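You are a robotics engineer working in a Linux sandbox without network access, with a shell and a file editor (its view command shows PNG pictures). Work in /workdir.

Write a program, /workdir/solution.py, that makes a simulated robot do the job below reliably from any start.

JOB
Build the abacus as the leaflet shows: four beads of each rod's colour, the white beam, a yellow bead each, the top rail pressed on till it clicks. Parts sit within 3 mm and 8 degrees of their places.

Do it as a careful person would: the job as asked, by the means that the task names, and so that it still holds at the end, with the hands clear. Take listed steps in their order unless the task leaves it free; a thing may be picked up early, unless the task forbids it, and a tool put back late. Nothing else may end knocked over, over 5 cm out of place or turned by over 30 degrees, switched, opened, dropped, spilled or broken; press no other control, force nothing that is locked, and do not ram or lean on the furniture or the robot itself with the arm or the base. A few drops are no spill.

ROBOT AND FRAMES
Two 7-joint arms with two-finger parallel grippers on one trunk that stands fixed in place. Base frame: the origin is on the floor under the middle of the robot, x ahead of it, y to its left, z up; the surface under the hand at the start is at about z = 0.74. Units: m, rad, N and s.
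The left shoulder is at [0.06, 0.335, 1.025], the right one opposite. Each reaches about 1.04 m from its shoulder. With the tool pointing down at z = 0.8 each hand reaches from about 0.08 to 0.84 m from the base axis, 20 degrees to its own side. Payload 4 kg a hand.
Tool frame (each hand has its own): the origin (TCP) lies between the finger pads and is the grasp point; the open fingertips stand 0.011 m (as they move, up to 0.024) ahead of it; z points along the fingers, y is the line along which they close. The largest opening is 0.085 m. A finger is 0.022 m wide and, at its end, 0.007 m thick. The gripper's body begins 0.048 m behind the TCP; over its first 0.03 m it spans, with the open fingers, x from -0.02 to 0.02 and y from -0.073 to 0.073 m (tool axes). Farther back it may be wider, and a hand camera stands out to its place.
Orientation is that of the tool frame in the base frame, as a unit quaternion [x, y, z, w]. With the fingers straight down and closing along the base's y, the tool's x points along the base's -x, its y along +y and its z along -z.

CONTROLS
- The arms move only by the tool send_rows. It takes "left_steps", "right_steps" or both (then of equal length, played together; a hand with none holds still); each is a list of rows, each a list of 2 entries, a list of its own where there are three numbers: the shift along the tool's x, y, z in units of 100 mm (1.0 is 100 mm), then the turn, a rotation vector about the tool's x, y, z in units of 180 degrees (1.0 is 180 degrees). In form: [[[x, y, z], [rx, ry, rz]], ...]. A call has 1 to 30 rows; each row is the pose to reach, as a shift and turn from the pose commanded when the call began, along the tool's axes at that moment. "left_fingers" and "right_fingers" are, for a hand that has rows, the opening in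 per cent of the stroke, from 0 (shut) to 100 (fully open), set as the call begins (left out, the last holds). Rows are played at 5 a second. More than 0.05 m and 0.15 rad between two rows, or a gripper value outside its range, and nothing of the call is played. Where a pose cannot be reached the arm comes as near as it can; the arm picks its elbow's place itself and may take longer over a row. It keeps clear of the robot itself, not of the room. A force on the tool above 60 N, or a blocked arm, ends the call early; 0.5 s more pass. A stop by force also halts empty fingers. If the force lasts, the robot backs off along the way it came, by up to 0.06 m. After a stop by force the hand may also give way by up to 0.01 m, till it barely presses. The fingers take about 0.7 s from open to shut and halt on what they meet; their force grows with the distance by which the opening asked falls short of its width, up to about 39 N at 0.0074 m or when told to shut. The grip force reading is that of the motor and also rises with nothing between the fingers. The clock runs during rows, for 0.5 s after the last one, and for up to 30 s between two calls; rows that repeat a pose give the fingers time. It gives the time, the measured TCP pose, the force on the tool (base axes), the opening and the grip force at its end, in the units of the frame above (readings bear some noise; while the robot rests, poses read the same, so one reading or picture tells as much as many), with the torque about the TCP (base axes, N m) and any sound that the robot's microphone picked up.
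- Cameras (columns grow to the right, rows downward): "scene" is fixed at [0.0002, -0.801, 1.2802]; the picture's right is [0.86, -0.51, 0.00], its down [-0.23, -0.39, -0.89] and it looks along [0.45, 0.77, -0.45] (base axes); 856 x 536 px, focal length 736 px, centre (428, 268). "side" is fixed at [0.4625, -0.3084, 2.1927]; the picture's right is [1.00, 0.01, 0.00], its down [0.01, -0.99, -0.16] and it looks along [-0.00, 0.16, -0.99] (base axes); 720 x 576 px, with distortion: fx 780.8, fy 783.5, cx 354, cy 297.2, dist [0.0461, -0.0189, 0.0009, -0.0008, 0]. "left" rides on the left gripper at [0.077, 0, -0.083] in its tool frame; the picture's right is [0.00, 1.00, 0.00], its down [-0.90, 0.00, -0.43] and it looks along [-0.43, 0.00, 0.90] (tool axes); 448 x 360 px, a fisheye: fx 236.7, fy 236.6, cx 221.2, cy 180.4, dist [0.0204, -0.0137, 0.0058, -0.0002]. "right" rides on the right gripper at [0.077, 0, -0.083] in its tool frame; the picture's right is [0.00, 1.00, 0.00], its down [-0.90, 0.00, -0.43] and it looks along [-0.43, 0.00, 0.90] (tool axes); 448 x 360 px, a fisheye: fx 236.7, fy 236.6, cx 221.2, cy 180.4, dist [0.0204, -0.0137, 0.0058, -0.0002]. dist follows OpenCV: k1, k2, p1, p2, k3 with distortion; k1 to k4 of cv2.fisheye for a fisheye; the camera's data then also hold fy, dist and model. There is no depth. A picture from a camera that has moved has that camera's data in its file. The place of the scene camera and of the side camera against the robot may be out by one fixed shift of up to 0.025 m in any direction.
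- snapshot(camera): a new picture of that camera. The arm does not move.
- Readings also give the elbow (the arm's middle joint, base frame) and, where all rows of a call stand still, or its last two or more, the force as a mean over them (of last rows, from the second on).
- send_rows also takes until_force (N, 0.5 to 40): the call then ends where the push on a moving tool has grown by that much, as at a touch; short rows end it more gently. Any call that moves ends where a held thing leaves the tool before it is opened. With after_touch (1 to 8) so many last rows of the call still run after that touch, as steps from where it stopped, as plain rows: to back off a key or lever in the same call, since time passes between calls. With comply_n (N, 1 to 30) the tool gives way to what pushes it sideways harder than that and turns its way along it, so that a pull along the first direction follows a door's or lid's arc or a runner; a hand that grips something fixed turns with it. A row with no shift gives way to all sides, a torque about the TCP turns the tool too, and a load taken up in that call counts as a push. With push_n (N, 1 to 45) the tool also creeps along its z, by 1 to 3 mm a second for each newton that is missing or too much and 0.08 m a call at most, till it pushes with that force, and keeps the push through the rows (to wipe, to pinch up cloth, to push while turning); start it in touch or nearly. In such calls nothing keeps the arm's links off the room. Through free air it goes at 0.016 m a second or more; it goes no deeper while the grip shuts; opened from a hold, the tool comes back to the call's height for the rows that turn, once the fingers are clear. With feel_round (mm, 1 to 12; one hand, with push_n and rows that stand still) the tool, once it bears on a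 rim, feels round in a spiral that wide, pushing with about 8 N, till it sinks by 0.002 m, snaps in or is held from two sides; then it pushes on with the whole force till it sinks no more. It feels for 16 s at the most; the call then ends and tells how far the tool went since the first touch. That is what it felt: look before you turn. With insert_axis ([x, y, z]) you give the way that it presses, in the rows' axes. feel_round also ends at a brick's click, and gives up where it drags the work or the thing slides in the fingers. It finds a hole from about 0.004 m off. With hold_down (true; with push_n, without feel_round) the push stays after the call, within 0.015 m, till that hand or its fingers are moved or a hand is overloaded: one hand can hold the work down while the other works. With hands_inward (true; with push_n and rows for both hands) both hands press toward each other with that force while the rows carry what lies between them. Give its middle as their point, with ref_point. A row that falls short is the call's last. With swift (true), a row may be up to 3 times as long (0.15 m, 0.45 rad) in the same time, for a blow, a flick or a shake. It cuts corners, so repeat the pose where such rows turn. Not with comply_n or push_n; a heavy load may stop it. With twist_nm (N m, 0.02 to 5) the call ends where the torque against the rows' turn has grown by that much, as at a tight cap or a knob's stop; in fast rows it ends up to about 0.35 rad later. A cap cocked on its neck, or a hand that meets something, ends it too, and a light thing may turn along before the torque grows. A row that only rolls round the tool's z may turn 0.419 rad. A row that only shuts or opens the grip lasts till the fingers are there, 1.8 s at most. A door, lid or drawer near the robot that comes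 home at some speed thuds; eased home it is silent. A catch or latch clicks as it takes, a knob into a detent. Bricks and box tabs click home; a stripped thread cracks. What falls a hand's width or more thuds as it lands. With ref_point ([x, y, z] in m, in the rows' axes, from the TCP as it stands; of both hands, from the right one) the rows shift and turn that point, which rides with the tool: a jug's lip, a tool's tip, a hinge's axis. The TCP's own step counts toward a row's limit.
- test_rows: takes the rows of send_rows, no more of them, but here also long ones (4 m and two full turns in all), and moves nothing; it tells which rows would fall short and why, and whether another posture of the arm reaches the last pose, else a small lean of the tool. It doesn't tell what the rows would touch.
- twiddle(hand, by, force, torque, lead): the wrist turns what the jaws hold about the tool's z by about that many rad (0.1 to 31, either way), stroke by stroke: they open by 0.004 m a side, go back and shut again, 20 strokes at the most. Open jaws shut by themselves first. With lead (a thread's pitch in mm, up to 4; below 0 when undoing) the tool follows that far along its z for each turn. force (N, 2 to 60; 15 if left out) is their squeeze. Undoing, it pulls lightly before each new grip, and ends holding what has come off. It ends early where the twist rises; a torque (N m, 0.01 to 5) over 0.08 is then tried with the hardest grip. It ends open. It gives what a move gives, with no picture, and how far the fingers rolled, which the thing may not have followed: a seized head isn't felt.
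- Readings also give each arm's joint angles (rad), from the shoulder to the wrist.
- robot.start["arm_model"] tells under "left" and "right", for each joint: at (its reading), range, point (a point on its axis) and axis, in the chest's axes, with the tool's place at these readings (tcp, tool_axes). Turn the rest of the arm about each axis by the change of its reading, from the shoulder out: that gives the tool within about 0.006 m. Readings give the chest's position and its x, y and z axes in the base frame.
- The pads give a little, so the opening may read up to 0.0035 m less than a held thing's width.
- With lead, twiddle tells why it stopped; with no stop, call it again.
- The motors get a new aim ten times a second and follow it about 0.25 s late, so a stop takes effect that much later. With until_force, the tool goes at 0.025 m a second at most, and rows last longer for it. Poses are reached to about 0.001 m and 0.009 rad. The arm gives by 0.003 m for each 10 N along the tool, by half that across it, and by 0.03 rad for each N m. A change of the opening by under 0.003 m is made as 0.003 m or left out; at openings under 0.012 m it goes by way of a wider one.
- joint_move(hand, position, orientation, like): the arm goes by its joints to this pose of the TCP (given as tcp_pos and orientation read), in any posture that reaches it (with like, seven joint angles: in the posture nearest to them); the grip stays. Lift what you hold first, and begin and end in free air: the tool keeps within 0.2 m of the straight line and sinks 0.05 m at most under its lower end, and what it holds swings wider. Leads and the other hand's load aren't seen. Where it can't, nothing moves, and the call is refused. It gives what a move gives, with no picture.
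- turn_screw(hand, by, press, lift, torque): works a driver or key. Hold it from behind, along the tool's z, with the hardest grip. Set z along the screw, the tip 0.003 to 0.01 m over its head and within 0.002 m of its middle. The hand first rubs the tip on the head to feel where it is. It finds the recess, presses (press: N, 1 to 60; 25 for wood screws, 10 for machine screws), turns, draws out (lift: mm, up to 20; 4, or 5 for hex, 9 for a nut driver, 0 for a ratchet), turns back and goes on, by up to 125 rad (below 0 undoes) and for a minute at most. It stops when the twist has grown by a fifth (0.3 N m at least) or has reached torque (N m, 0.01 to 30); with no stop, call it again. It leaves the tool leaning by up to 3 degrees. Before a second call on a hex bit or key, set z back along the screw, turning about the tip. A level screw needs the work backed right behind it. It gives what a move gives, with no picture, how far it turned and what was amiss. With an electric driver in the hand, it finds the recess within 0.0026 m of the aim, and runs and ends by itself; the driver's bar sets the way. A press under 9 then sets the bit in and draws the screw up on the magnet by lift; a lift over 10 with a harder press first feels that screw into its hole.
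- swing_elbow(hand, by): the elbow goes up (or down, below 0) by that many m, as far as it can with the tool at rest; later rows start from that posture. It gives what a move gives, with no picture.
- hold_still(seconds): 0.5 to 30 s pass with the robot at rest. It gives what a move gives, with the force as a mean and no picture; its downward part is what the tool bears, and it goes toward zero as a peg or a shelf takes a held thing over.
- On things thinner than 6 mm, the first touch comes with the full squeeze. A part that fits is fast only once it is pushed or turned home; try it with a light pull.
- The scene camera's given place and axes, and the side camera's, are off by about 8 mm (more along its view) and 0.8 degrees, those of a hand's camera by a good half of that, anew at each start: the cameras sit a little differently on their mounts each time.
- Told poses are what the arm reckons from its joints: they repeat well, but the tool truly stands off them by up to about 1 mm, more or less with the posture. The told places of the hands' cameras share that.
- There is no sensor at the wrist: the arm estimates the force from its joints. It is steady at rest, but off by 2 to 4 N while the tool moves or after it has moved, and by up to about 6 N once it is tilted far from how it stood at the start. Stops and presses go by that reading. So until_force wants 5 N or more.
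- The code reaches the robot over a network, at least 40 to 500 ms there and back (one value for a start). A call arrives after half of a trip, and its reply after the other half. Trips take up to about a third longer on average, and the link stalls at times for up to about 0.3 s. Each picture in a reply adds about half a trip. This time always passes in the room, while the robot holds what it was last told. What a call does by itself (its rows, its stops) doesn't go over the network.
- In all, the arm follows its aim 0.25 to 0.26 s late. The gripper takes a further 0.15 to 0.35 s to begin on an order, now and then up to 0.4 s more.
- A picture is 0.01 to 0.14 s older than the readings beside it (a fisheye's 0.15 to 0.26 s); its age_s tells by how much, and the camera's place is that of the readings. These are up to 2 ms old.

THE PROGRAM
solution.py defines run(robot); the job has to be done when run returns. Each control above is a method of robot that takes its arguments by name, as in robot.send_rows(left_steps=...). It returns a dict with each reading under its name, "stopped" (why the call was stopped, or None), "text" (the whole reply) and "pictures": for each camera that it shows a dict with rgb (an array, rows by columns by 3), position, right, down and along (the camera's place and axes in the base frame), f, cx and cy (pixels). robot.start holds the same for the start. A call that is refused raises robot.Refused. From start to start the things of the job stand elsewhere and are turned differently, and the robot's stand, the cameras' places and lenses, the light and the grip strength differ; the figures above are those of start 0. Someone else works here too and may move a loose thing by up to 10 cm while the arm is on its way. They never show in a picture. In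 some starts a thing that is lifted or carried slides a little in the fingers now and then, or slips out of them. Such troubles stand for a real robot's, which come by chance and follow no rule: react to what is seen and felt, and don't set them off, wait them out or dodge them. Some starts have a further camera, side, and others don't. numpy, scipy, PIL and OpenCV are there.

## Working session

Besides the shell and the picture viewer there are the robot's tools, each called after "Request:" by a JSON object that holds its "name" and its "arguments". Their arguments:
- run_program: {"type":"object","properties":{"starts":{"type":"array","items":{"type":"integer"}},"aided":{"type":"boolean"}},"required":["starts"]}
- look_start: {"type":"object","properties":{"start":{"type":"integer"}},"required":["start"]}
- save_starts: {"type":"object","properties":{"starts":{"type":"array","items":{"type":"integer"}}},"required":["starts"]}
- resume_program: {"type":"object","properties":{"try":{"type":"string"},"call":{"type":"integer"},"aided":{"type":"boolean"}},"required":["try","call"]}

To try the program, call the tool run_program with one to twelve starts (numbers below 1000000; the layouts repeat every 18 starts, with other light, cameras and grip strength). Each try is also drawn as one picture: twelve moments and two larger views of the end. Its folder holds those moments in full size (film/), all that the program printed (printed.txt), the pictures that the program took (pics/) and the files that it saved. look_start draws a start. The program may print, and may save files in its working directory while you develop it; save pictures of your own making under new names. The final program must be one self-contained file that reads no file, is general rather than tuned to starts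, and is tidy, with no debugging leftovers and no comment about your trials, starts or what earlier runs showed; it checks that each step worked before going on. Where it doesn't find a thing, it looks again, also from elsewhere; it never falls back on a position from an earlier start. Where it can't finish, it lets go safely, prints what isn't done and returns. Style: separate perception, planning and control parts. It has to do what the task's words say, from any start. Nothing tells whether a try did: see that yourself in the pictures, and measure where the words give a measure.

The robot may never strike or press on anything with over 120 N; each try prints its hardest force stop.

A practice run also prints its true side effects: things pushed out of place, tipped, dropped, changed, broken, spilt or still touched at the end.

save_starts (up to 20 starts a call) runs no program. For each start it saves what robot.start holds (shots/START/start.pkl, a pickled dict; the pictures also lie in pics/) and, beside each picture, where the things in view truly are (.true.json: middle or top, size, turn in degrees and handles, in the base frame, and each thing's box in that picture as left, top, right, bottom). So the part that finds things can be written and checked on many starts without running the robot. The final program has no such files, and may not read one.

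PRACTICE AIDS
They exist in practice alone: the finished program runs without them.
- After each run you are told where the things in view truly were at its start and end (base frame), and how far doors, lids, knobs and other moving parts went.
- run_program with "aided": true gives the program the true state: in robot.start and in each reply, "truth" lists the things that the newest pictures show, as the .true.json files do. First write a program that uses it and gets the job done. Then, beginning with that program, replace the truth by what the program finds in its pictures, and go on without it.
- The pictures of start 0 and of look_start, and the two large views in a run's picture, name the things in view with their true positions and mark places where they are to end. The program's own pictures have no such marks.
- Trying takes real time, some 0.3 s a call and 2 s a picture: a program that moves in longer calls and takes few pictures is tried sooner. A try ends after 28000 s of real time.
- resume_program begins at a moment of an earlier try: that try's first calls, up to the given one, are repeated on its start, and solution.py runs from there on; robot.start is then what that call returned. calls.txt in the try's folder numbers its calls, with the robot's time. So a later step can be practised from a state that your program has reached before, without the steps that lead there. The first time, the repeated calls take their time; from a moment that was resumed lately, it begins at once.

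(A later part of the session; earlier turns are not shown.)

```bash
cd /workdir && cat src/80_control.py
```

```text
# ============================================================================
# Control
# ============================================================================

class Mishap(Exception):
    """Something did not go as planned."""


class Slip(Mishap):
    """The part has left the fingers."""

    def __init__(self, hand):
        super().__init__(f"it slipped out of the {hand.name} hand")
        self.hand = hand


class Missing(Mishap):
    """A thing is not to be found, or cannot be got at."""


class Hand:
    """One arm with its gripper and its camera. The hold is the pose of the held part in the tool frame."""

    def __init__(self, robot, name):
        self.robot, self.name = robot, name
        self.arm, self.mount = Arm(robot.start, name), Mount()
        self.held, self.hold, self.hold_is_sure = None, None, False
        self.clicks = 0
        self._read(robot.start)

    def _read(self, reply):
        self.aim = self.pose = frame(reply[f"{self.name}_tcp_pos"],
                                     Rotation.from_quat(reply[f"{self.name}_orientation"]).as_matrix())
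        self.angles = np.array(reply[f"{self.name}_joint angles"])
        self.opening = max(0.0, reply[f"{self.name}_width"])
        self.clicks += any(sound in str(reply.get("heard")) for sound in ("snap", "click"))

    def _call(self, control, **arguments):
        try:
            reply = control(**arguments)
        except self.robot.Refused as refusal:
            raise Mishap(f"the {self.name} arm refuses a move ({refusal})") from refusal
        self._read(reply)
        if self.held and self.opening < KINDS[self.held].height / 2:
            self.held = None
            raise Slip(self)
        return reply

    def solids(self):
        load = [solid.moved(self.hold) for solid in KINDS[self.held].solids if not solid.mark] if self.held else []
        return hand_solids(self.opening) + load

    def look(self):
        picture = self.robot.snapshot(camera=self.name)["pictures"][self.name]
        return View(picture, self.mount, self.pose, self.opening)

    def play(self, path, fingers=None, **limits):
        """Moves through the poses; tells whether the last was reached. The limits are those of send_rows."""
        path = list(path) + [path[-1]]
        if fingers is not None:
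            limits[f"{self.name}_fingers"] = float(np.clip(100 * fingers / STROKE, 0, 100))
        while path:
            poses = list(itertools.takewhile(lambda pose: offset(self.aim, pose)[1] < 2.8, path[:30]))
            path = path[len(poses):]
            rows = [[(10 * local[:3, 3]).tolist(), (rotvec(local[:3, :3]) / np.pi).tolist()]
                    for local in inverse(self.aim) @ np.array(poses)]
            stopped = self._call(self.robot.send_rows, **{f"{self.name}_steps": rows}, **limits)["stopped"]
            if stopped and "as much as was asked" not in stopped:
                raise Mishap(stopped)
            distance, angle = offset(self.pose, poses[-1])
            if stopped or distance > 3.5 * MM or angle > 2 * DEG:
                return False
            halfway = turn(rotvec(self.pose[:3, :3] @ poses[-1][:3, :3].T) / 2) @ poses[-1][:3, :3]
            self.aim = frame((self.pose[:3, 3] + poses[-1][:3, 3]) / 2, halfway)
        return True

    def move(self, goal, step=ROW_LENGTH, **options):
        return self.play(glide(self.aim, goal, step=step), **options)

    def set_fingers(self, opening):
        self.play([self.aim], opening)

    def let_go(self):
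        self.held = None
        self.set_fingers(self.opening + Planner.RELEASE_SLACK)

    def lift_elbow(self):
        self._call(self.robot.swing_elbow, hand=self.name, by=0.25)

    def unwind(self):
        """Brings the arm from any posture into an easy one, with the hand parked."""
        parked = self.arm.parked
        if self.pose[2, 3] < parked[2, 3] - 0.04:
            self.move(self.arm.drawn_in(shifted(self.aim, UP * (parked[2, 3] - self.aim[2, 3]))))
        self.lift_elbow()
        self._call(self.robot.joint_move, hand=self.name, position=parked[:3, 3].tolist(), like=Arm.EASY_POSTURE,
                   orientation=Rotation.from_matrix(parked[:3, :3]).as_quat().tolist())


class Builder:
    """Does the steps of the leaflet, checks each and makes good what goes wrong."""

    TRIES = 14
    # Viewpoints of the left hand as x, y, z, yaw and pitch; the right hand's are their mirror images.
    SURVEY = ((0.42, 0.33, 1.0, 180, 0), (0.6, 0.33, 0.98, 180, 22), (0.58, 0.24, 0.98, 100, 0),
              (0.45, 0.08, 1.0, 140, 0), (0.58, 0.1, 0.98, 160, 25), (0.5, 0.22, 0.98, 255, 0))
    SECOND_SURVEY = ((0.33, 0.1, 0.97, 120, 0), (0.35, 0.38, 0.97, 100, 15), (0.6, 0.38, 0.97, 110, 15),
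                     (0.66, 0.4, 0.97, 185, 30), (0.66, 0.2, 0.97, 200, 30), (0.6, 0.0, 0.97, 130, 25),
                     (0.5, 0.05, 0.97, 230, 0))
    NUDGES = (0, 0), (0, 0), (1.3, 0), (-1.3, 0), (0, 1.3), (0, -1.3)

    def __init__(self, robot):
        self.robot = robot
        self.hands = [Hand(robot, "left"), Hand(robot, "right")]
        self.scene = Scene()
        self.planner = Planner(self.scene, self.hands)
        self.steps = leaflet_steps(ROD_COLOURS)
        self.hand, self.misses = self.hands[0], 0

    # Getting about

    def travel(self, hand, goal, fingers=None):
        for other in self.hands:
            if other is not hand:
                self.park(other)
        self.go(hand, goal, fingers)

    def go(self, hand, goal, fingers=None):
        for remedy in (hand.lift_elbow, hand.unwind, None):
            for _ in range(2):
                path = self.planner.route(hand, goal)
                if path and hand.play(path, fingers):
                    return
                if not path:
                    break
            if remedy:
                hand.move(self.planner.raised(hand, hand.aim))
                remedy()
        raise Mishap(f"the {hand.name} hand finds no way to {goal[:3, 3].round(2)}")

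    def park(self, hand):
        if max(offset(hand.pose, hand.arm.parked)) > 0.03:
            self.go(hand, hand.arm.parked)
            if abs(hand.angles[2]) > 0.5:
                hand.unwind()

    # Looking

    def tour(self, hand, poses):
        views = []
        for pose in (self.planner.raised(hand, pose) for pose in poses):
            try:
                if np.isfinite(hand.arm.strain(pose)):
                    self.travel(hand, pose)
                    if not hand.held and hand.opening < STROKE - 0.01:
                        hand.set_fingers(STROKE)
                    views.append(hand.look())
            except Mishap as mishap:
                print(f"A viewpoint is left out: {mishap}.")
        return views

    def views_round(self, hand, place, radius=0.07):
        """Pictures of a place from four sides."""
        place = place * [1, 1, 0] + UP * TRAVEL_Z
        bearing = hand.arm.bearing(pointing_down(place, 0))
        return self.tour(hand, [pointing_down(place, bearing + yaw * hand.arm.side * DEG) @ frame(X * out)
                                for yaw, out in ((180, -0.15), (270, radius), (180, radius), (90, radius))])

    def survey(self, viewpoints, hands=None):
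        return [view for hand in hands or self.hands for view in self.tour(hand, [
            pointing_down((x, y * hand.arm.side, z), yaw * hand.arm.side * DEG, Y * pitch * DEG)
            for x, y, z, yaw, pitch in viewpoints])]

    def get_to_know(self):
        """Finds the base, calibrates the cameras on it and finds all else."""
        for hand in self.hands:
            hand.unwind()
        views = []
        for viewpoints in (self.SURVEY, self.SECOND_SURVEY):
            views += self.survey(viewpoints)
            self.scene.place_room(views)
            if self.scene.place_base(views):
                break
        else:
            raise Missing("the base is nowhere to be seen")
        for hand in reversed(self.hands):
            views += self.views_round(hand, self.scene.base.place, 0.0)
        self.scene.calibrate(views)
        self.scene.place_room(views)
        self.scene.take_stock(views)

    def find_base_again(self, hand):
        """Looks for a base that is not where it was."""
        print("The base does not show where it was: looking for it.")
        views = self.views_round(hand, self.scene.base.place)
        if not (self.scene.place_base(views) or self.scene.place_base(views + self.survey(self.SURVEY, [hand]))):
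            raise Missing("the base is nowhere to be seen")

    def measure_hold(self, hand, views):
        """Measures how the part is held, in the hand's own view and in any others; gives the part."""
        solids = [solid for solid in KINDS[hand.held].solids if solid.paint != "hole" or not is_bead(hand.held)]
        held = Body(hand.held, solids, hand.pose @ hand.hold)
        screens = [view.hand for view in views] if len(views) > 1 else []
        hand.hold_is_sure = find_in_hand(held, views, self.scene.standing + screens) > 0.5
        if hand.hold_is_sure:
            hand.hold = squared_hold(hand.held, inverse(hand.pose) @ held.pose)
        return held

    def look(self, hand, screens=()):
        """Takes a picture, and measures in it how the part is held and where the base stands.

        Gives the view, or None if the hand had to go and look for the base, and the held part as a list.
        """
        view, held = hand.look(), []
        if hand.held:
            held = [self.measure_hold(hand, [view])]
        if self.scene.check_base(view, held + list(screens)) is False:
            self.find_base_again(hand)
            return None, held
        return view, held

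    def look_round(self, hand, place):
        """Finds the parts round a place anew."""
        views = self.views_round(hand, place)
        if views:
            self.scene.search(views, place, 0.15)

    def choose_grip(self, step, favourite=None):
        """The best grip on any part that the step can use; looks for such parts anew where there is none."""
        if favourite and favourite.body in self.scene.loose:
            grip = self.planner.grip(favourite.hand, favourite.body, step)
            if grip:
                return grip
        views = []
        for viewpoints in ((), self.SURVEY, self.SECOND_SURVEY):
            if viewpoints:
                print(f"{step.title}: none that a hand can grip is known, looking again.")
                for hand in self.hands:
                    views += self.survey(viewpoints, [hand]) + self.views_round(hand, self.scene.base.place)
                self.scene.place_base(views)
                self.scene.take_stock(views)
            grips = [self.planner.grip(hand, body, step) for body in self.scene.parts(step.name) for hand in self.hands]
            if any(grips):
                return min(filter(None, grips), key=lambda grip: grip.cost)
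        raise Missing("none is found that a hand can grip")

    # Handling

    def home_in(self, step):
        """Brings a hand before a part, looking at it from high up and from close by; gives the grip."""
        grip, views = None, []
        for _ in range(10):
            grip = self.choose_grip(step, grip)
            hand = grip.hand
            before = hand.arm.drawn_in(backed(grip.tool, APPROACH))
            distance, angle = offset(hand.pose, before)
            if views and distance < 0.01 and angle < 10 * DEG:
                return grip
            if not views or flat_distance(hand.pose[:3, 3], before[:3, 3]) > 0.09:
                before, views = self.planner.raised(hand, before), []
            self.travel(hand, before, grip.opening)
            view, _ = self.look(hand)
            views = views[-1:] + [view] if view else []
            if views:
                self.scene.review(views, grip.body.place, 0.1)
        raise Mishap("it does not stay put")

    def grasp(self, grip):
        """Brings the fingers round the part and shuts them; goes back with open fingers if that fails."""
        hand, body, before = grip.hand, grip.body, grip.hand.aim
        near = backed(grip.tool, APPROACH / 2)
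        try:
            hand.play(glide(before, near) + glide(near, grip.tool, step=5 * MM), grip.opening, until_force=9)
            if offset(hand.pose, grip.tool)[0] > 2.5 * MM:
                raise Mishap("the fingers met something on their way to it")
            if not self.scene.still_there(body, hand.look()):
                raise Mishap("it does not show between the fingers")
            hand.set_fingers(0.0)
            excess = hand.opening - grip.width
            if not -4 * MM < excess < 7 * MM:
                hand.set_fingers(grip.opening)
                raise Mishap("the fingers did not close on it as they should")
        except Mishap:
            hand.move(before)
            raise
        hold = squared_hold(body.name, inverse(hand.pose) @ body.pose)
        hand.held, hand.hold = body.name, hold if is_bead(body.name) or excess > 1.2 * MM else flat_hold(hold)
        hand.hold[1, 3] = 0.0

    def pick(self, step):
        """Picks up a part for the step; gives the hand that holds it."""
        for hand in self.hands:
            if abs(hand.angles[2]) > 0.9:
                self.park(hand)
        grip = self.home_in(step)
        hand = grip.hand
        try:
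            self.grasp(grip)
        except Mishap:
            self.planner.failed_grips.append(grip.tool)
            self.look_round(hand, grip.body.place)
            raise
        self.scene.loose.remove(grip.body)
        hand.move(hand.arm.drawn_in(shifted(hand.aim, UP * APPROACH)), step=0.015)
        return hand

    def put_down(self, hand, step):
        """Lays the held part on a free spot of the table."""
        for seen in (False, False, False, True):
            tool = self.planner.resting(hand, step)
            if tool is None:
                raise Mishap("there is no free spot to lay it on")
            above = shifted(tool, UP * APPROACH)
            if seen or flat_distance(hand.pose[:3, 3], tool[:3, 3]) < 0.03:
                break
            self.travel(hand, self.planner.raised(hand, above))
            view, held = self.look(hand)
            if view:
                self.scene.review([view], tool[:3, 3], 0.12, held)
        self.travel(hand, shifted(tool, UP * 0.025))
        hand.move(tool, step=2 * MM, until_force=6)
        body = upside_up(part(step.name, hand.pose @ hand.hold))
        hand.let_go()
        hand.move(above)
        body.pose = lying_pose(body, self.scene.boards)
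        self.scene.loose.append(body)

    def hand_over(self, giver):
        """Lets the other hand take a bar that is not held by its top."""
        taker = next(hand for hand in self.hands if hand is not giver)
        self.park(taker)
        plan = self.planner.handover(giver, taker)
        if plan is None:
            raise Mishap("the hands find no way to turn it over")
        self.go(giver, plan.offer)
        views, opening = [giver.look()], plan.width + 0.018
        side = side_facing(giver.held, giver.hold, -UP)
        taker.set_fingers(opening)
        self.go(taker, backed(self.measure_hold(giver, views).pose @ plan.taking, APPROACH))
        bar = self.measure_hold(giver, views + [taker.look()])
        if side_facing(giver.held, giver.hold, -UP) == side:
            self.grasp(Grip(plan.cost, taker, bar, bar.pose @ plan.taking, plan.width, opening))
            giver.let_go()
            giver.move(backed(giver.aim, APPROACH))

    def line_up(self, hand, step):
        """Carries the part to the rods and measures both there; gives the plan for the rest, or None."""
        measured, plan = False, None
        for _ in range(6):
            plan = self.planner.threading(hand, hand.hold, step, plan)
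            if plan is None:
                return None
            goal = self.planner.lookout(hand, step, plan.tool)
            distance, angle = offset(hand.pose, goal)
            if measured and distance < 0.012 and angle < 6 * DEG:
                return plan if hand.hold_is_sure else None
            self.travel(hand, goal)
            measured = self.look(hand)[0] is not None
        raise Mishap("it does not stay lined up")

    def thread(self, hand, step, plan):
        """Lowers the held part over the rods as far as the hand can go, and lets go of it."""
        tool = shifted(plan.tool, self.scene.base.pose[:3, :2] @ self.NUDGES[self.misses % len(self.NUDGES)] * MM)
        tips = ROD_TOP + KINDS[step.name].height / 2 - step.seat[2, 3]
        entry, inside, end = (shifted(tool, UP * max(lift, plan.lift)) for lift in (tips + 6 * MM, tips - 8 * MM, 0))
        over = self.planner.raised(hand, tool)
        if offset(hand.pose, over)[0] > 0.02:
            self.travel(hand, over)
        path = glide(hand.aim, entry) + [entry] + glide(entry, inside, step=2 * MM) + glide(inside, end, step=5 * MM)
        if not hand.play(path, until_force=7):
            if hand.pose[2, 3] > tool[2, 3] + tips - 4 * MM:
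                self.misses += 1
                hand.move(over)
                raise Mishap("it met the tip of a rod")
            hand.move(shifted(hand.aim, UP * (end[2, 3] - hand.aim[2, 3])), step=2 * MM, until_force=10)
        hand.let_go()
        hand.move(self.planner.raised(hand, hand.aim))

    def press_home(self, hand):
        """Presses on the rail's middle with shut fingers, harder each time, till it has clicked."""
        tool = self.planner.pressing(hand, apply(self.scene.base.pose, UP * RAIL_TOP))
        if tool is None:
            raise Mishap("it is out of reach")
        self.travel(hand, hand.arm.drawn_in(shifted(tool, UP * 0.03)), 0.0)
        touched = not hand.move(shifted(tool, -UP * 0.006), step=2 * MM, until_force=6)
        if touched and hand.pose[2, 3] < tool[2, 3] + 6 * MM:
            for force in (15, 30, 45):
                hand.play([hand.aim] * 8, push_n=force, insert_axis=(-hand.pose[2, :3]).tolist())
                if hand.clicks:
                    break
        hand.move(shifted(hand.aim, UP * 0.05))

    def is_seated(self, hand, step):
        """Looks at the step's seat, from a second side too if the first does not show the part in it."""
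        for pose in self.planner.inspections(hand, step.seat):
            self.travel(hand, pose)
            view, _ = self.look(hand, [self.scene.seated(step)])
            if view and self.scene.shows_seated(step, view):
                return True
        return False

    def deliver(self, step):
        """Takes a part to the step's rods, or a step nearer to a grip that allows it; tells whether it may be there."""
        hand = self.hand = next((hand for hand in self.hands if hand.held), None) or self.pick(step)
        plan = self.line_up(hand, step)
        if plan:
            hand.clicks = 0
            self.thread(hand, step, plan)
        elif side_facing(step.name, hand.hold, -UP):
            self.hand_over(hand)
        else:
            self.put_down(hand, step)
        return bool(plan)

    def finish(self, step):
        """Makes sure that a delivered part is in its seat; where it is not, looks for it. Tells whether it is."""
        hand = self.hand
        for _ in range(3):
            if step.name == "rail":
                self.press_home(hand)
            if not self.is_seated(hand, step):
                print(f"{step.title}: it does not show in its seat.")
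                self.look_round(hand, self.scene.seated(step).place)
                return False
            if step.name != "rail" or hand.clicks:
                return True
        raise Missing("it does not click")

    def do_step(self, step):
        """Brings one part to its seat; tells whether it is there."""
        self.misses, delivered, fell_at = 0, False, None
        for _ in range(self.TRIES):
            try:
                if fell_at is not None and not delivered:
                    self.look_round(self.hand, fell_at)
                fell_at = None
                if delivered or self.deliver(step):
                    delivered = True
                    if self.finish(step):
                        return True
                    delivered = False
            except Slip as slip:
                print(f"{step.title}: {slip}.")
                self.hand, fell_at = slip.hand, slip.hand.pose[:3, 3]
                delivered = flat_distance(fell_at, self.scene.seated(step).place) < 0.03
            except Missing:
                if is_bead(step.name) and self.is_seated(self.hand, step):
                    return True
                raise
            except Mishap as mishap:
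                print(f"{step.title}: {mishap}.")
        return False

    def build(self):
        """Does the steps in their order, as far as it can."""
        self.get_to_know()
        self.steps = leaflet_steps(self.scene.dots)
        while self.steps and self.do_step(self.steps[0]):
            self.scene.build_in(self.steps.pop(0))

    def clear_hands(self):
        """Lays down what is still held and parks the hands."""
        for hand in sorted(self.hands, key=lambda hand: not hand.held):
            try:
                if hand.held:
                    self.put_down(hand, self.steps[0])
                self.park(hand)
            except Mishap as mishap:
                print(f"The {hand.name} hand stays where it is: {mishap}.")


def run(robot):
    builder = Builder(robot)
    try:
        builder.build()
    except Mishap as mishap:
        print(f"Giving up: {mishap}.")
    builder.clear_hands()
    undone = [step.title for step in builder.steps]
    print("Not done: " + ", ".join(undone) + "." if undone else "The abacus is built.")
```

```bash
cd /workdir && cat src/30_fit.py src/40_search.py
```

```text
# ============================================================================
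# Perception
# ============================================================================

FISHEYE_CIRCLE = 1.04
GAMMA = 2.2
OUTLINE_STEP = 2.0
MOUNT_SPREAD = np.array([5 * MM] * 3 + [0.6 * DEG] * 3)
TOLD_SPREAD = np.array([0.5 * MM] * 3 + [0.1 * DEG] * 3)


class Mount:
    """How a camera truly sits against its told place, in its own axes."""

    def __init__(self):
        self.pose = np.eye(4)


class View:
    """One picture of a hand's fisheye camera, with the tool's pose and the fingers' opening at that time."""

    def __init__(self, picture, mount, tool, opening):
        self.rgb = np.asarray(picture["rgb"], np.float32)
        self.light = (self.rgb / 255) ** GAMMA
        self.height, self.width = self.rgb.shape[:2]
        axes = np.array([picture["right"], picture["down"], picture["along"]], float).T
        self.told = frame(picture["position"], Rotation.from_matrix(axes).as_matrix())
        self.mount, self.error = mount, np.eye(4)
        self.hand = Body("hand", finger_solids(round(opening, 4)) + [PALM], tool)
        self.focal = np.array([picture["f"], picture["fy"]], float)
        self.centre = np.array([picture["cx"], picture["cy"]], float)
        self.dist = np.array(picture["dist"], float)
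        self.paints = classify(self.rgb)

    @property
    def pose(self):
        return self.told @ self.mount.pose @ self.error

    @property
    def eye(self):
        return self.pose[:3, 3]

    def lens(self, points):
        """Pixels of points given in the camera's axes."""
        x, y, z = points[..., 0], points[..., 1], points[..., 2]
        k = self.dist
        r = np.maximum(np.hypot(x, y), 1e-9)
        t = np.minimum(np.arctan2(r, z), 1.5)
        scale = t * (1 + t ** 2 * (k[0] + t ** 2 * (k[1] + t ** 2 * (k[2] + t ** 2 * k[3])))) / r
        return np.stack([x * scale, y * scale], -1) * self.focal + self.centre

    def project(self, points):
        return self.lens(apply(inverse(self.pose), points))

    def sees(self, points, margin=4):
        """Which points are in the picture and not behind the camera's own hand."""
        pixels = self.project(points)
        seen = np.all((pixels > margin) & (pixels < np.array([self.width, self.height]) - 1 - margin), axis=1)
        seen &= np.linalg.norm((pixels - self.centre) / (self.focal - margin), axis=1) < FISHEYE_CIRCLE
        seen[seen] = ~self.hand.hides(self.eye, points[seen], 2 * MM)
        return seen


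def classify(rgb):
    """Maps that rise by about 1 from a paint's surroundings to the paint itself."""
    smooth = cv2.GaussianBlur(rgb, (0, 0), 0.7)
    hue, sat, value = cv2.split(cv2.cvtColor(smooth / 255, cv2.COLOR_RGB2HSV))
    hue = np.where(hue > 300, hue - 360, hue)
    table = ramp(hue, 38, 48) * ramp(hue, 185, 175) * ramp(sat, 0.36, 0.3) * ramp(sat, 0.03, 0.06)
    bare = value[(table > 0.5) & (value > 0.25)]
    value = value / (np.median(bare) if len(bare) > 2000 else 0.5)
    lit = ramp(value, 0.15, 0.3)
    paints = {
        "red": ramp(hue, -25, -15) * ramp(hue, 13, 9) * ramp(sat, 0.35, 0.5) * ramp(value, 0.25, 0.4),
        "yellow": ramp(hue, 34, 39) * ramp(hue, 62, 55) * ramp(sat, 0.5, 0.66) * lit,
        "green": ramp(hue, 80, 100) * ramp(hue, 170, 155) * ramp(sat, 0.27, 0.38) * lit,
        "blue": ramp(hue, 208, 215) * ramp(hue, 255, 245) * ramp(sat, 0.34, 0.47) * lit,
        "brown": (ramp(hue, -15, 0) * ramp(hue, 40, 30) * ramp(sat, 0.12, 0.22) * ramp(sat, 0.8, 0.7)
                  * ramp(value - (28 - hue).clip(0, 10) * 0.06, 0.95, 0.75) * ramp(value, 0.1, 0.2)),
        "board": (ramp(hue, 23, 27) * ramp(hue, 47, 42) * ramp(sat, 0.25, 0.32) * ramp(sat, 0.68, 0.62)
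                  * ramp(value, 0.6, 0.8)),
        "table": table * ramp(value, 0.35, 0.5),
        "paper": ramp(value * (1 - sat), 0.8, 1.3),
        "white": np.log(smooth[..., 2] + 10) / 0.3,
        "hole": -np.log(smooth.max(2) + 10) / 0.4,
    }
    paints["wood"] = 0.7 * paints["brown"] - np.log(smooth[..., 1] + 10) / 0.7
    return {name: share.astype(np.float32) for name, share in paints.items()}


def sample(image, pixels):
    """The image's values at any array of pixels."""
    flat = np.ascontiguousarray(pixels, np.float32).reshape(-1, 2)
    rows = -(-len(flat) // 1024)
    grid = np.zeros((max(rows, 1) * 1024, 2), np.float32)
    grid[:len(flat)] = flat
    values = cv2.remap(image, grid.reshape(-1, 1024, 2), None, cv2.INTER_LINEAR, borderMode=cv2.BORDER_REPLICATE)
    return values.reshape((-1,) + image.shape[2:])[:len(flat)].reshape(pixels.shape[:-1] + image.shape[2:])


class Trace:
    """Where the outline of a body is found in one view, within reach pixels of where it should be."""

    def __init__(self, view, body, others, reach):
        self.view, self.body = view, body
        self._lay_out(others)
        if len(self.points):
            self._search(reach)

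    def _lay_out(self, others):
        """Spreads points along the outline, but not where it is hidden or has the same paint behind it."""
        view, body = self.view, self.body
        eye = apply(inverse(body.pose), view.eye)
        rows = []
        for index, solid in enumerate(body.solids):
            if solid.paint:
                points, ways, lengths = solid.outline(eye, OUTLINE_STEP / view.focal[0])
                outward = np.cross(ways, points - eye)
                outward *= np.sign(np.sum(outward * (points - solid.middle), axis=1))[:, None]
                rows.append(np.c_[points, unit(outward), ways, lengths, np.full(len(points), index)])
        rows = np.concatenate(rows)
        rows = rows[view.sees(apply(body.pose, rows[:, :3]))]
        paints = np.array([solid.paint or "" for solid in body.solids])
        for other in [body] + [other for other in others if other is not body]:
            into = inverse(other.pose) @ body.pose
            for index, solid in enumerate(other.solids + other.cargo):
                if len(rows) and not solid.mark:
                    owner = rows[:, 10].astype(int)
                    entry = solid.entry(apply(into, eye), apply(into, rows[:, :3]), -0.1 * MM if other is body else MM)
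                    lost = (entry < 1) | (np.isfinite(entry) & (paints[owner] == solid.paint))
                    rows = rows[~lost | ((owner == index) & (other is body))]
        self.points, self.lengths, self.solid = rows[:, :3], rows[:, 9], rows[:, 10].astype(int)
        self.pixels, outer, ahead = (view.project(apply(body.pose, self.points + 0.1 * MM * step))
                                     for step in (0, rows[:, 3:6], rows[:, 6:9]))
        self.normals = unit(ahead - self.pixels)[:, ::-1] * [1, -1]
        self.normals *= np.sign(np.sum(self.normals * (outer - self.pixels), axis=1))[:, None]
        self.offsets, self.strengths = np.zeros(len(rows)), np.zeros(len(rows))

    def _search(self, reach):
        """Looks across the outline, in half pixels, for a change where the paint ends, sharper than a highlight's."""
        margin = 6
        steps = np.arange(-round(2 * reach) - margin, round(2 * reach) + margin + 1) * 0.5
        lines = self.pixels[:, None] + self.normals[:, None] * steps[:, None]
        beside = (self.normals[:, ::-1] * [1, -1])[:, None]
        colour = sum(sample(self.view.light, lines + k * beside) for k in (-1, 0, 1)) / 3
        colour *= 255 / GAMMA * (colour.mean(axis=(1, 2), keepdims=True) + 0.005) ** (1 / GAMMA - 1)
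        share = np.zeros(lines.shape[:2], np.float32)
        for index in np.unique(self.solid):
            mine = self.solid == index
            paint = self.body.solids[index].paint
            share[mine] = -0.09 * steps if paint == "edge" else sample(self.view.paints[paint], lines[mine])

        def at(values, step):
            return values[:, margin + step:values.shape[1] - margin + step]

        change = np.linalg.norm(at(colour, 1) - at(colour, -1), axis=2)
        sharp = ramp(change / (np.linalg.norm(at(colour, 5) - at(colour, -5), axis=2) + 1e-6), 0.23, 0.31)
        leaving = (np.maximum(at(share, -3), at(share, -6)) - at(share, 3)).clip(0, 1)
        steps = steps[margin:-margin]
        peak = np.zeros(change.shape, bool)
        peak[:, 1:-1] = (change[:, 1:-1] >= change[:, :-2]) & (change[:, 1:-1] > change[:, 2:])
        strength = peak * ramp(change, 3, 14) * sharp * leaving
        best = (strength * np.sqrt(change) * np.exp(-0.5 * (steps / reach) ** 2)).argmax(1).clip(1, len(steps) - 2)
        row = np.arange(len(best))
        before, top, after = change[row, best - 1], change[row, best], change[row, best + 1]
        between = 0.25 * (before - after) / np.minimum(before - 2 * top + after, -1e-6)
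        self.offsets = steps[best] + between.clip(-0.25, 0.25)
        self.strengths = strength[row, best]

    def equations(self):
        """The pixel residuals, and their slopes for the body's and for the camera's six freedoms."""
        camera = self.view.pose
        world = apply(self.body.pose, self.points)
        local = apply(inverse(camera), world)
        pixels = self.view.lens(local)
        slope = np.stack([np.sum((self.view.lens(local + step) - pixels) * self.normals, axis=1)
                          for step in np.eye(3) * 1e-6], 1) / 1e-6
        outer = slope @ camera[:3, :3].T
        residual = np.sum((pixels - self.pixels) * self.normals, axis=1) - self.offsets
        return (residual, np.c_[outer, np.cross(world - self.body.place, outer)],
                -np.c_[slope, np.cross(local, slope)])

    def match(self):
        """The length of outline in pixels that should show, and the length that does."""
        found = (self.strengths > 0.15) & (np.abs(self.offsets) < 1.0)
        return OUTLINE_STEP * np.array([self.lengths.sum(), self.lengths[found].sum()])


def fit(bodies, views, others=(), reaches=(6, 4, 2.5, 1.5, 1.5), calibrate=False):
    """Moves the bodies till their outlines lie on the pictures' edges.

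    With calibrate, the cameras' mounts and the small error of each told place are fitted too.
    """
    mounts = list({id(view.mount): view.mount for view in views}.values()) if calibrate else []
    unknowns = list(bodies) + mounts + (list(views) if calibrate else [])
    slot = {id(thing): np.arange(6 * i, 6 * i + 6) for i, thing in enumerate(unknowns)}
    screens = list(bodies) + list(others)
    for reach in reaches:
        traces = [Trace(view, body, screens, reach) for view in views for body in bodies]
        traces = [trace for trace in traces if trace.strengths.sum() > 2]
        for _ in range(3):
            normal, pull = np.zeros((6 * len(unknowns),) * 2), np.zeros(6 * len(unknowns))

            def add(index, slopes, residual, weight):
                normal[np.ix_(index, index)] += slopes.T @ (slopes * weight[:, None])
                pull[index] -= slopes.T @ (residual * weight)

            def hold(thing, shift, spin, spread, axes=np.eye(3)):
                slopes = np.kron(np.eye(2), axes.T)
                add(slot[id(thing)], slopes, slopes @ np.r_[shift, rotvec(spin)], 1 / spread ** 2)

            for trace in traces:
                residual, of_body, of_camera = trace.equations()
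                weight = trace.strengths * trace.lengths / (1 + (residual / (0.3 * reach)) ** 2)
                if calibrate:
                    index = np.r_[slot[id(trace.body)], slot[id(trace.view.mount)], slot[id(trace.view)]]
                    add(index, np.c_[of_body, of_camera, of_camera], residual, weight)
                else:
                    add(slot[id(trace.body)], of_body, residual, weight)
            for body in bodies:
                hold(body, body.place - body.prior[:3, 3], body.pose[:3, :3] @ body.prior[:3, :3].T,
                     body.spread, body.axes)
            for mount in mounts:
                hold(mount, mount.pose[:3, 3], mount.pose[:3, :3], MOUNT_SPREAD)
            for view in views if calibrate else ():
                hold(view, view.error[:3, 3], view.error[:3, :3], TOLD_SPREAD)
            step = np.linalg.solve(normal, pull)
            for body in bodies:
                shift, spin = step[slot[id(body)]].reshape(2, 3)
                body.pose = frame(body.place + shift, turn(spin) @ body.pose[:3, :3])
            for mount in mounts:
                shift, spin = step[slot[id(mount)]].reshape(2, 3)
                mount.pose = mount.pose @ frame(shift, turn(spin))
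            for view in views if calibrate else ():
                shift, spin = step[slot[id(view)]].reshape(2, 3)
                view.error = view.error @ frame(shift, turn(spin))


def match(body, views, others=()):
    """How many pixels of a body's outline should show in the views, and the share of them that does."""
    due, found = sum((Trace(view, body, others, 2.0).match() for view in views), np.zeros(2))
    return due, found / max(due, 1.0)


class Floorplan:
    """The views laid onto one level of the room, cell by cell."""

    def __init__(self, views, z, area, cell, hiders=()):
        (x0, x1), (y0, y1) = area
        self.z, self.cell = z, cell
        self.xs, self.ys = np.arange(x0, x1, cell), np.arange(y0, y1, cell)
        self.shape = len(self.xs), len(self.ys)
        points = np.stack([*np.meshgrid(self.xs, self.ys, indexing="ij"), np.full(self.shape, z)], -1).reshape(-1, 3)
        self.layers = []
        for view in views:
            steep = -unit(points - view.eye)[:, 2]
            seen = steep > 0.4
            seen[seen] = view.sees(points[seen])
            for body in hiders:
                seen[seen] = ~body.hides(view.eye, points[seen], 2 * MM)
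            self.layers.append((view, view.project(points), (seen * steep ** 4).reshape(self.shape)))
        self.weight = sum(weight for _, _, weight in self.layers)
        self.seen = (self.weight > 0).astype(np.float32)

    def paint(self, name):
        total = sum(sample(view.paints[name], pixels).reshape(self.shape) * weight
                    for view, pixels, weight in self.layers)
        return (total / np.maximum(self.weight, 1e-9)).astype(np.float32)

    def peaks(self, name, pattern, size, yaws, count, apart):
        """The best (contrast, place, yaw) of a pattern that gives the masks of a thing and of its surroundings."""
        paint = self.paint(name)
        steps = np.arange(-int(size / self.cell), int(size / self.cell) + 1) * self.cell
        dx, dy = np.meshgrid(steps, steps, indexing="ij")
        scores = []
        for yaw in yaws:
            means, shown = [], True
            for mask in pattern(dx * np.cos(yaw) + dy * np.sin(yaw), dy * np.cos(yaw) - dx * np.sin(yaw)):
                kernel = (mask / mask.sum()).astype(np.float32)
                total, share = (cv2.filter2D(image, -1, kernel, borderType=cv2.BORDER_CONSTANT)
                                for image in (paint, self.seen))
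                means.append(total / np.maximum(share, 0.01))
                shown = shown & (share > 0.5)
            scores.append(np.where(shown, means[0] - means[1], 0))
        best, which = np.max(scores, 0), np.argmax(scores, 0)
        found = []
        while len(found) < count and best.max() > 0.2:
            i, j = np.unravel_index(best.argmax(), self.shape)
            found.append((best[i, j], np.array([self.xs[i], self.ys[j], self.z]), yaws[which[i, j]]))
            best[np.hypot(*np.meshgrid(self.xs - self.xs[i], self.ys - self.ys[j], indexing="ij")) < apart] = 0
        return found


HALF_TURN = np.arange(-90, 90, 4) * DEG


def rectangle(length, width, rim):
    def pattern(x, y):
        out = np.maximum(np.abs(x) - length / 2, np.abs(y) - width / 2)
        return out < -2 * MM, (out > 4 * MM) & (out < 4 * MM + rim)
    return pattern


def disc(x, y):
    r = np.hypot(x, y)
    return (r > 6 * MM) & (r < 16 * MM), (r > 25 * MM) & (r < 33 * MM)


def leaflet_foot(x, y):
    return ((x > 0) & (x < 0.014) & (np.abs(y) < 0.21),
            (x > -0.02) & (x < 0.014) & (np.abs(y) < 0.24) & ((x < -0.004) | (np.abs(y) > 0.215)))


def around(place, radius):
    return (place[0] - radius, place[0] + radius), (place[1] - radius, place[1] + radius)


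def showing(body, views, others=(), count=5):
    """The views that show most of a body."""
    probes = apply(body.pose, np.concatenate([solid.corners[::max(1, len(solid.corners) // 12)]
                                              for solid in body.bulk]))
    rated = []
    for view in views:
        seen = view.sees(probes)
        for other in others:
            if other is not body and seen.any():
                seen[seen] = ~other.hides(view.eye, probes[seen])
        if seen.mean() > 0.25:
            rated.append((seen.mean() / np.linalg.norm(view.eye - body.place), view))
    return [view for _, view in sorted(rated, key=lambda pair: -pair[0])[:count]]


def fit_and_rate(body, views, others, reaches):
    """Fits a body and gives the share of its outline that the views bear out."""
    fit([body], views, others, reaches)
    due, share = match(body, views, others)
    return share if due > 30 else 0.0


def best_fitted(guesses, views, others, least, reaches=(10, 7, 4, 2.5, 1.5), possible=bool):
    """The guess that the pictures bear out best once it is fitted, if any is possible and does well enough."""
    rated = [(fit_and_rate(body, showing(body, views, others), others, reaches), body) for body in guesses]
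    rated = [(share, body) for share, body in rated if share >= least and possible(body)]
    return max(rated, key=lambda pair: pair[0], default=(0, None))[1]


def read_dots(base, views, others):
    """The colours of the three dots by the rods, and how clearly the faintest of them shows."""
    colours, clearness = [], []
    for x in RODS:
        point = apply(base.pose, np.array([[x * MM, DOT_SIDE * MM, PLATE_TOP + MM]]))
        shares = [[sample(view.paints[colour], view.project(point))[0] for colour in ROD_COLOURS] for view in views
                  if view.sees(point)[0] and not any(body.hides(view.eye, point)[0] for body in [base, *others])]
        shares = np.mean(shares, axis=0) if shares else np.zeros(3)
        colours.append(ROD_COLOURS[shares.argmax()])
        clearness.append(shares.max())
    return tuple(colours), min(clearness) if len(set(colours)) == 3 else 0.0


def find_base(views, cargo, others):
    """The base and the colours of its rods; None if it does not show."""
    plan = Floorplan(views, TABLE_Z + PLATE_TOP, TABLE_AREA, 4 * MM, others)
    for _, place, yaw in plan.peaks("brown", rectangle(0.21, 0.08, 0.02), 0.14, HALF_TURN, 6, 0.04):
        for half_turn in (0, np.pi):
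            guess = Body("base", base_solids(), upright(place - UP * PLATE_TOP, yaw + half_turn), cargo)
            base = best_fitted([guess.expect(0.02, 2 * MM, 0.2 * DEG, 0.2)], views, others, 0.4, (12, 9, 6, 4, 2.5, 2))
            if base:
                dots, clearness = read_dots(base, views, others)
                if clearness > 0.3:
                    return base, dots
    return None


def find_leaflet(views):
    plan = Floorplan(views, TABLE_Z + 5 * MM, ((0.6, 1.1), TABLE_AREA[1]), 4 * MM)
    lean = frame(axes=turn(Y * LEAFLET_LEAN))
    guesses = [Body("leaflet", LEAFLET, upright(place, yaw) @ lean).expect(0.02, 2 * MM, 0.5 * DEG, 0.1)
               for _, place, yaw in plan.peaks("paper", leaflet_foot, 0.25, np.arange(-30, 31, 2) * DEG, 4, 0.05)]
    return best_fitted(guesses, views, (), 0.3)


def find_boards(views, others):
    plan = Floorplan(views, TABLE_Z + BOARD_THICKNESS, TABLE_AREA, 6 * MM, others)
    boards = []
    for contrast, place, yaw in plan.peaks("board", rectangle(0.3, 0.25, 0.02), 0.23, HALF_TURN, 2, 0.25):
        if contrast > 0.35:
            board = Body("board", BOARD, upright(place - UP * BOARD_THICKNESS, yaw))
            fit([board.expect(0.01, 0.1 * MM, 0.01 * DEG, 0.1)], showing(board, views), others, (10, 7, 4, 2.5, 1.5))
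            boards.append(board)
    return boards


def find_table_edge(views):
    """The y of the table's left edge, or None."""
    plan = Floorplan(views, TABLE_Z, ((0.3, 0.7), (0.4, 0.9)), 5 * MM)
    table = ndimage.uniform_filter(plan.paint("table"), 3) > 0.5
    ends = [plan.ys[np.flatnonzero(row)[-1]] for row in table if row.any()]
    return float(np.median(ends)) if len(ends) > 10 else None


def painted_points(paint, views, others, area):
    """Points in the room over an area that show a paint from all sides, where no known thing accounts for it."""
    (x0, x1), (y0, y1) = area
    points = np.mgrid[x0:x1:0.008, y0:y1:0.008, TABLE_Z + 0.01:TABLE_Z + 0.2:0.008].reshape(3, -1).T
    ayes, noes = np.zeros((2, len(points)))
    for view in views:
        seen = view.sees(points)
        for other in others:
            seen[seen] = ~other.hides(view.eye, view.eye + 5 * (points[seen] - view.eye), 2 * MM)
        painted = sample(cv2.dilate(view.paints[paint], None), view.project(points)) > 0.5
        ayes, noes = ayes + (seen & painted), noes + (seen & ~painted)
        points, ayes, noes = (values[noes < 2 + ayes / 3] for values in (points, ayes, noes))
    return points[ayes >= 2 + 3 * noes]


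def bar_lines(points, count=2):
    """Poses with their x along the bar-long lines that have most of the points on them."""
    poses = []
    points = points[::len(points) // 3000 + 1]
    while len(poses) < 2 * count and len(points) > 20:
        def on_line(middle, way):
            along = (points - middle) @ way
            return (np.abs(along) < BAR_LENGTH / 2) & (np.sum((points - middle) ** 2, 1) - along ** 2 < 0.014 ** 2)

        pairs = np.random.default_rng(0).choice(points, (1500, 2))
        mine = max((on_line((a + b) / 2, unit(b - a)) for a, b in pairs), key=np.sum)
        for _ in range(3):
            middle = points[mine].mean(0)
            way = np.linalg.svd(points[mine] - middle, full_matrices=False)[2][0]
            mine = on_line(middle, way)
        across, along = unit(np.cross(UP, way)), (points[mine] - middle) @ way
        poses += [frame(middle + way * shift, np.c_[way, across, np.cross(way, across)])
                  for shift in (along.min() + BAR_LENGTH / 2, along.max() - BAR_LENGTH / 2)]
        points = points[~mine]
    return poses


def find_bar(name, views, others, area):
    """The beam or the rail, or None. Several views find it also where it leans on something or lies on its side."""
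    kind, paint = KINDS[name], "paper" if name == "beam" else "brown"
    plan = Floorplan(views, TABLE_Z + 4 * MM + kind.height, area, 3 * MM, others)
    peaks = plan.peaks(paint, rectangle(BAR_LENGTH, kind.width, 0.012), 0.125, HALF_TURN, 4, 0.06)
    guesses = [part(name, upright(place - UP * kind.height / 2, yaw)).expect(0.015, 5 * MM, 1.5 * DEG, 0.1)
               for _, place, yaw in peaks]
    if len(views) > 1:
        guesses += [part(name, pose @ frame(axes=turn(X * roll * DEG))).expect(0.015, 0.015, 15 * DEG, 0.1)
                    for pose in bar_lines(painted_points(paint, views, others, area)) for roll in (0, 45, -45, 90)]

    def has_room(bar):
        return lowest(bar.bulk, bar.pose) > TABLE_Z - 8 * MM and clearance(bar.bulk, [bar.pose], others)[0] > -4 * MM

    return best_fitted(guesses, views, others, 0.55, possible=has_room)


def holes_show(rail, face, views, others):
    """How clearly holes show in a rail's top (1) or underside (-1); middling where that face is out of sight."""
    spots = [apply(rail.pose, np.array([(x + beside, 0, face * 9) for x in RODS + DOWELS]) * MM)
             for beside in (0, -9, 9)]
    contrasts = [0.2, 0.2]
    for view in views:
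        seen = view.sees(spots[0]) & (face * unit(view.eye - spots[0]) @ rail.pose[:3, 2] > 0.3)
        for other in others:
            seen &= ~other.hides(view.eye, spots[0], 2 * MM)
        hole, before, after = (sample(view.paints["hole"], view.project(points)) for points in spots)
        contrasts += list((hole - np.maximum(before, after)).clip(0, 0.8)[seen])
    return np.mean(contrasts)


def holes_down(body, views, others):
    """Turns the rail's pose over if the views show its holes in what was taken for its top."""
    if body.name == "rail" and holes_show(body, 1, views, others) > holes_show(body, -1, views, others) + 0.05:
        body.pose = body.pose @ SIDES[2]
    return body


def settle_bead(bead, views, others):
    """Fits a bead as lying flat, and as leaning each way where that does not suit the pictures."""
    share = fit_and_rate(bead.expect(8 * MM, 5 * MM, 15 * DEG, 0.01), views, others, (7, 4, 2.5, 1.5))
    trials, place = [(share, bead.pose)], bead.place
    if share < 0.75 or tilt_of(bead.pose) > 6 * DEG:
        leans = [(30, way) for way in range(0, 360, 60)] + [(85, way) for way in range(0, 180, 45)]
        for lean, way in leans:
            if lean < 45 or max(share for share, _ in trials) < 0.6:
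                axes = turn(turn(UP * way * DEG) @ X * lean * DEG)
                bead.expect(8 * MM, 5 * MM, 15 * DEG, 15 * DEG, frame(place, axes))
                trials.append((fit_and_rate(bead, views, others, (5, 3, 2, 1.5)), bead.pose))
    share, bead.pose = max(trials, key=lambda pair: pair[0])
    return share


def find_beads(views, others, known, area=TABLE_AREA, floor=TABLE_Z):
    """The loose beads that the views show on or near a floor, besides the known ones."""
    plan = Floorplan(views, floor + 0.014, area, 3 * MM, others)
    found = []

    def is_new(place, apart):
        return all(bead.name != colour or np.linalg.norm(bead.place - place) > apart for bead in known + found)

    for colour in BEAD_COLOURS:
        for contrast, place, _ in plan.peaks(colour, disc, 0.035, [0.0], 7, 0.028):
            if contrast > 0.3 and is_new(place, 0.018):
                bead = part(colour, frame(place))
                if (settle_bead(bead, showing(bead, views, others, 4), others) > 0.45
                        and floor + 4 * MM < bead.place[2] < floor + 0.06 and is_new(bead.place, 0.015)):
                    found.append(bead)
    return found


def find_in_hand(held, views, others):
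    """Fits a part to views, the first from the hand that holds it; gives the share of its outline that shows.

    The pads leave it free to slide along their faces and to pivot between them.
    """
    start, axes = held.pose, views[0].hand.pose[:3, :3]
    pivot, roll = (20 * DEG, 3 * DEG) if is_bead(held.name) else (5 * DEG, 0.1 * DEG)
    trials = []
    for slide, sink, swing in ((0, 0, 0), (1, 0, 0), (-1, 0, 0), (0, 1, 0), (0, 0, 1), (0, 0, -1),
                               (2, 0, 0), (-2, 0, 0), (0, 0, 2), (0, 0, -2)):
        guess = frame(start[:3, 3] + axes @ [slide, 0, sink] * 6 * MM, turn(axes[:, 1] * swing * pivot) @ start[:3, :3])
        held.expect_along(axes, np.array([4, 1, 3]) * MM, (roll, 0.4 * pivot, roll), guess)
        share = fit_and_rate(held, views, others, (8, 5, 3, 2, 1.5, 1.5))
        distance, angle = offset(start, held.pose)
        trials.append((share - 2 * distance - 0.03 * angle / pivot, share, held.pose))
        if share > 0.95:
            break
    _, share, held.pose = max(trials, key=lambda trial: trial[0])
    holes_down(held, views, others)
    return share


def bead_shows(bead, view, others):
    """The share of a bead's top that has its colour in the view, where nothing else could lend it that colour."""
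    rings = [(r * np.cos(a), r * np.sin(a), 4) for r in range(7, 17) for a in np.arange(0, 2 * np.pi, 2 / r)]
    points = apply(bead.pose, np.array(rings) * MM)
    points = points[view.sees(points)]
    for other in others:
        eye, local = apply(inverse(other.pose), view.eye), apply(inverse(other.pose), points)
        clear = np.ones(len(points), bool)
        for solid in other.solids + other.cargo:
            alike = solid.paint == bead.name
            clear &= solid.entry(eye, local, 2.5 * MM if alike else MM) > (1e9 if alike else 1)
        points = points[clear]
    return float(np.mean(sample(view.paints[bead.name], view.project(points)) > 0.5)) if len(points) > 25 else 0.0
```

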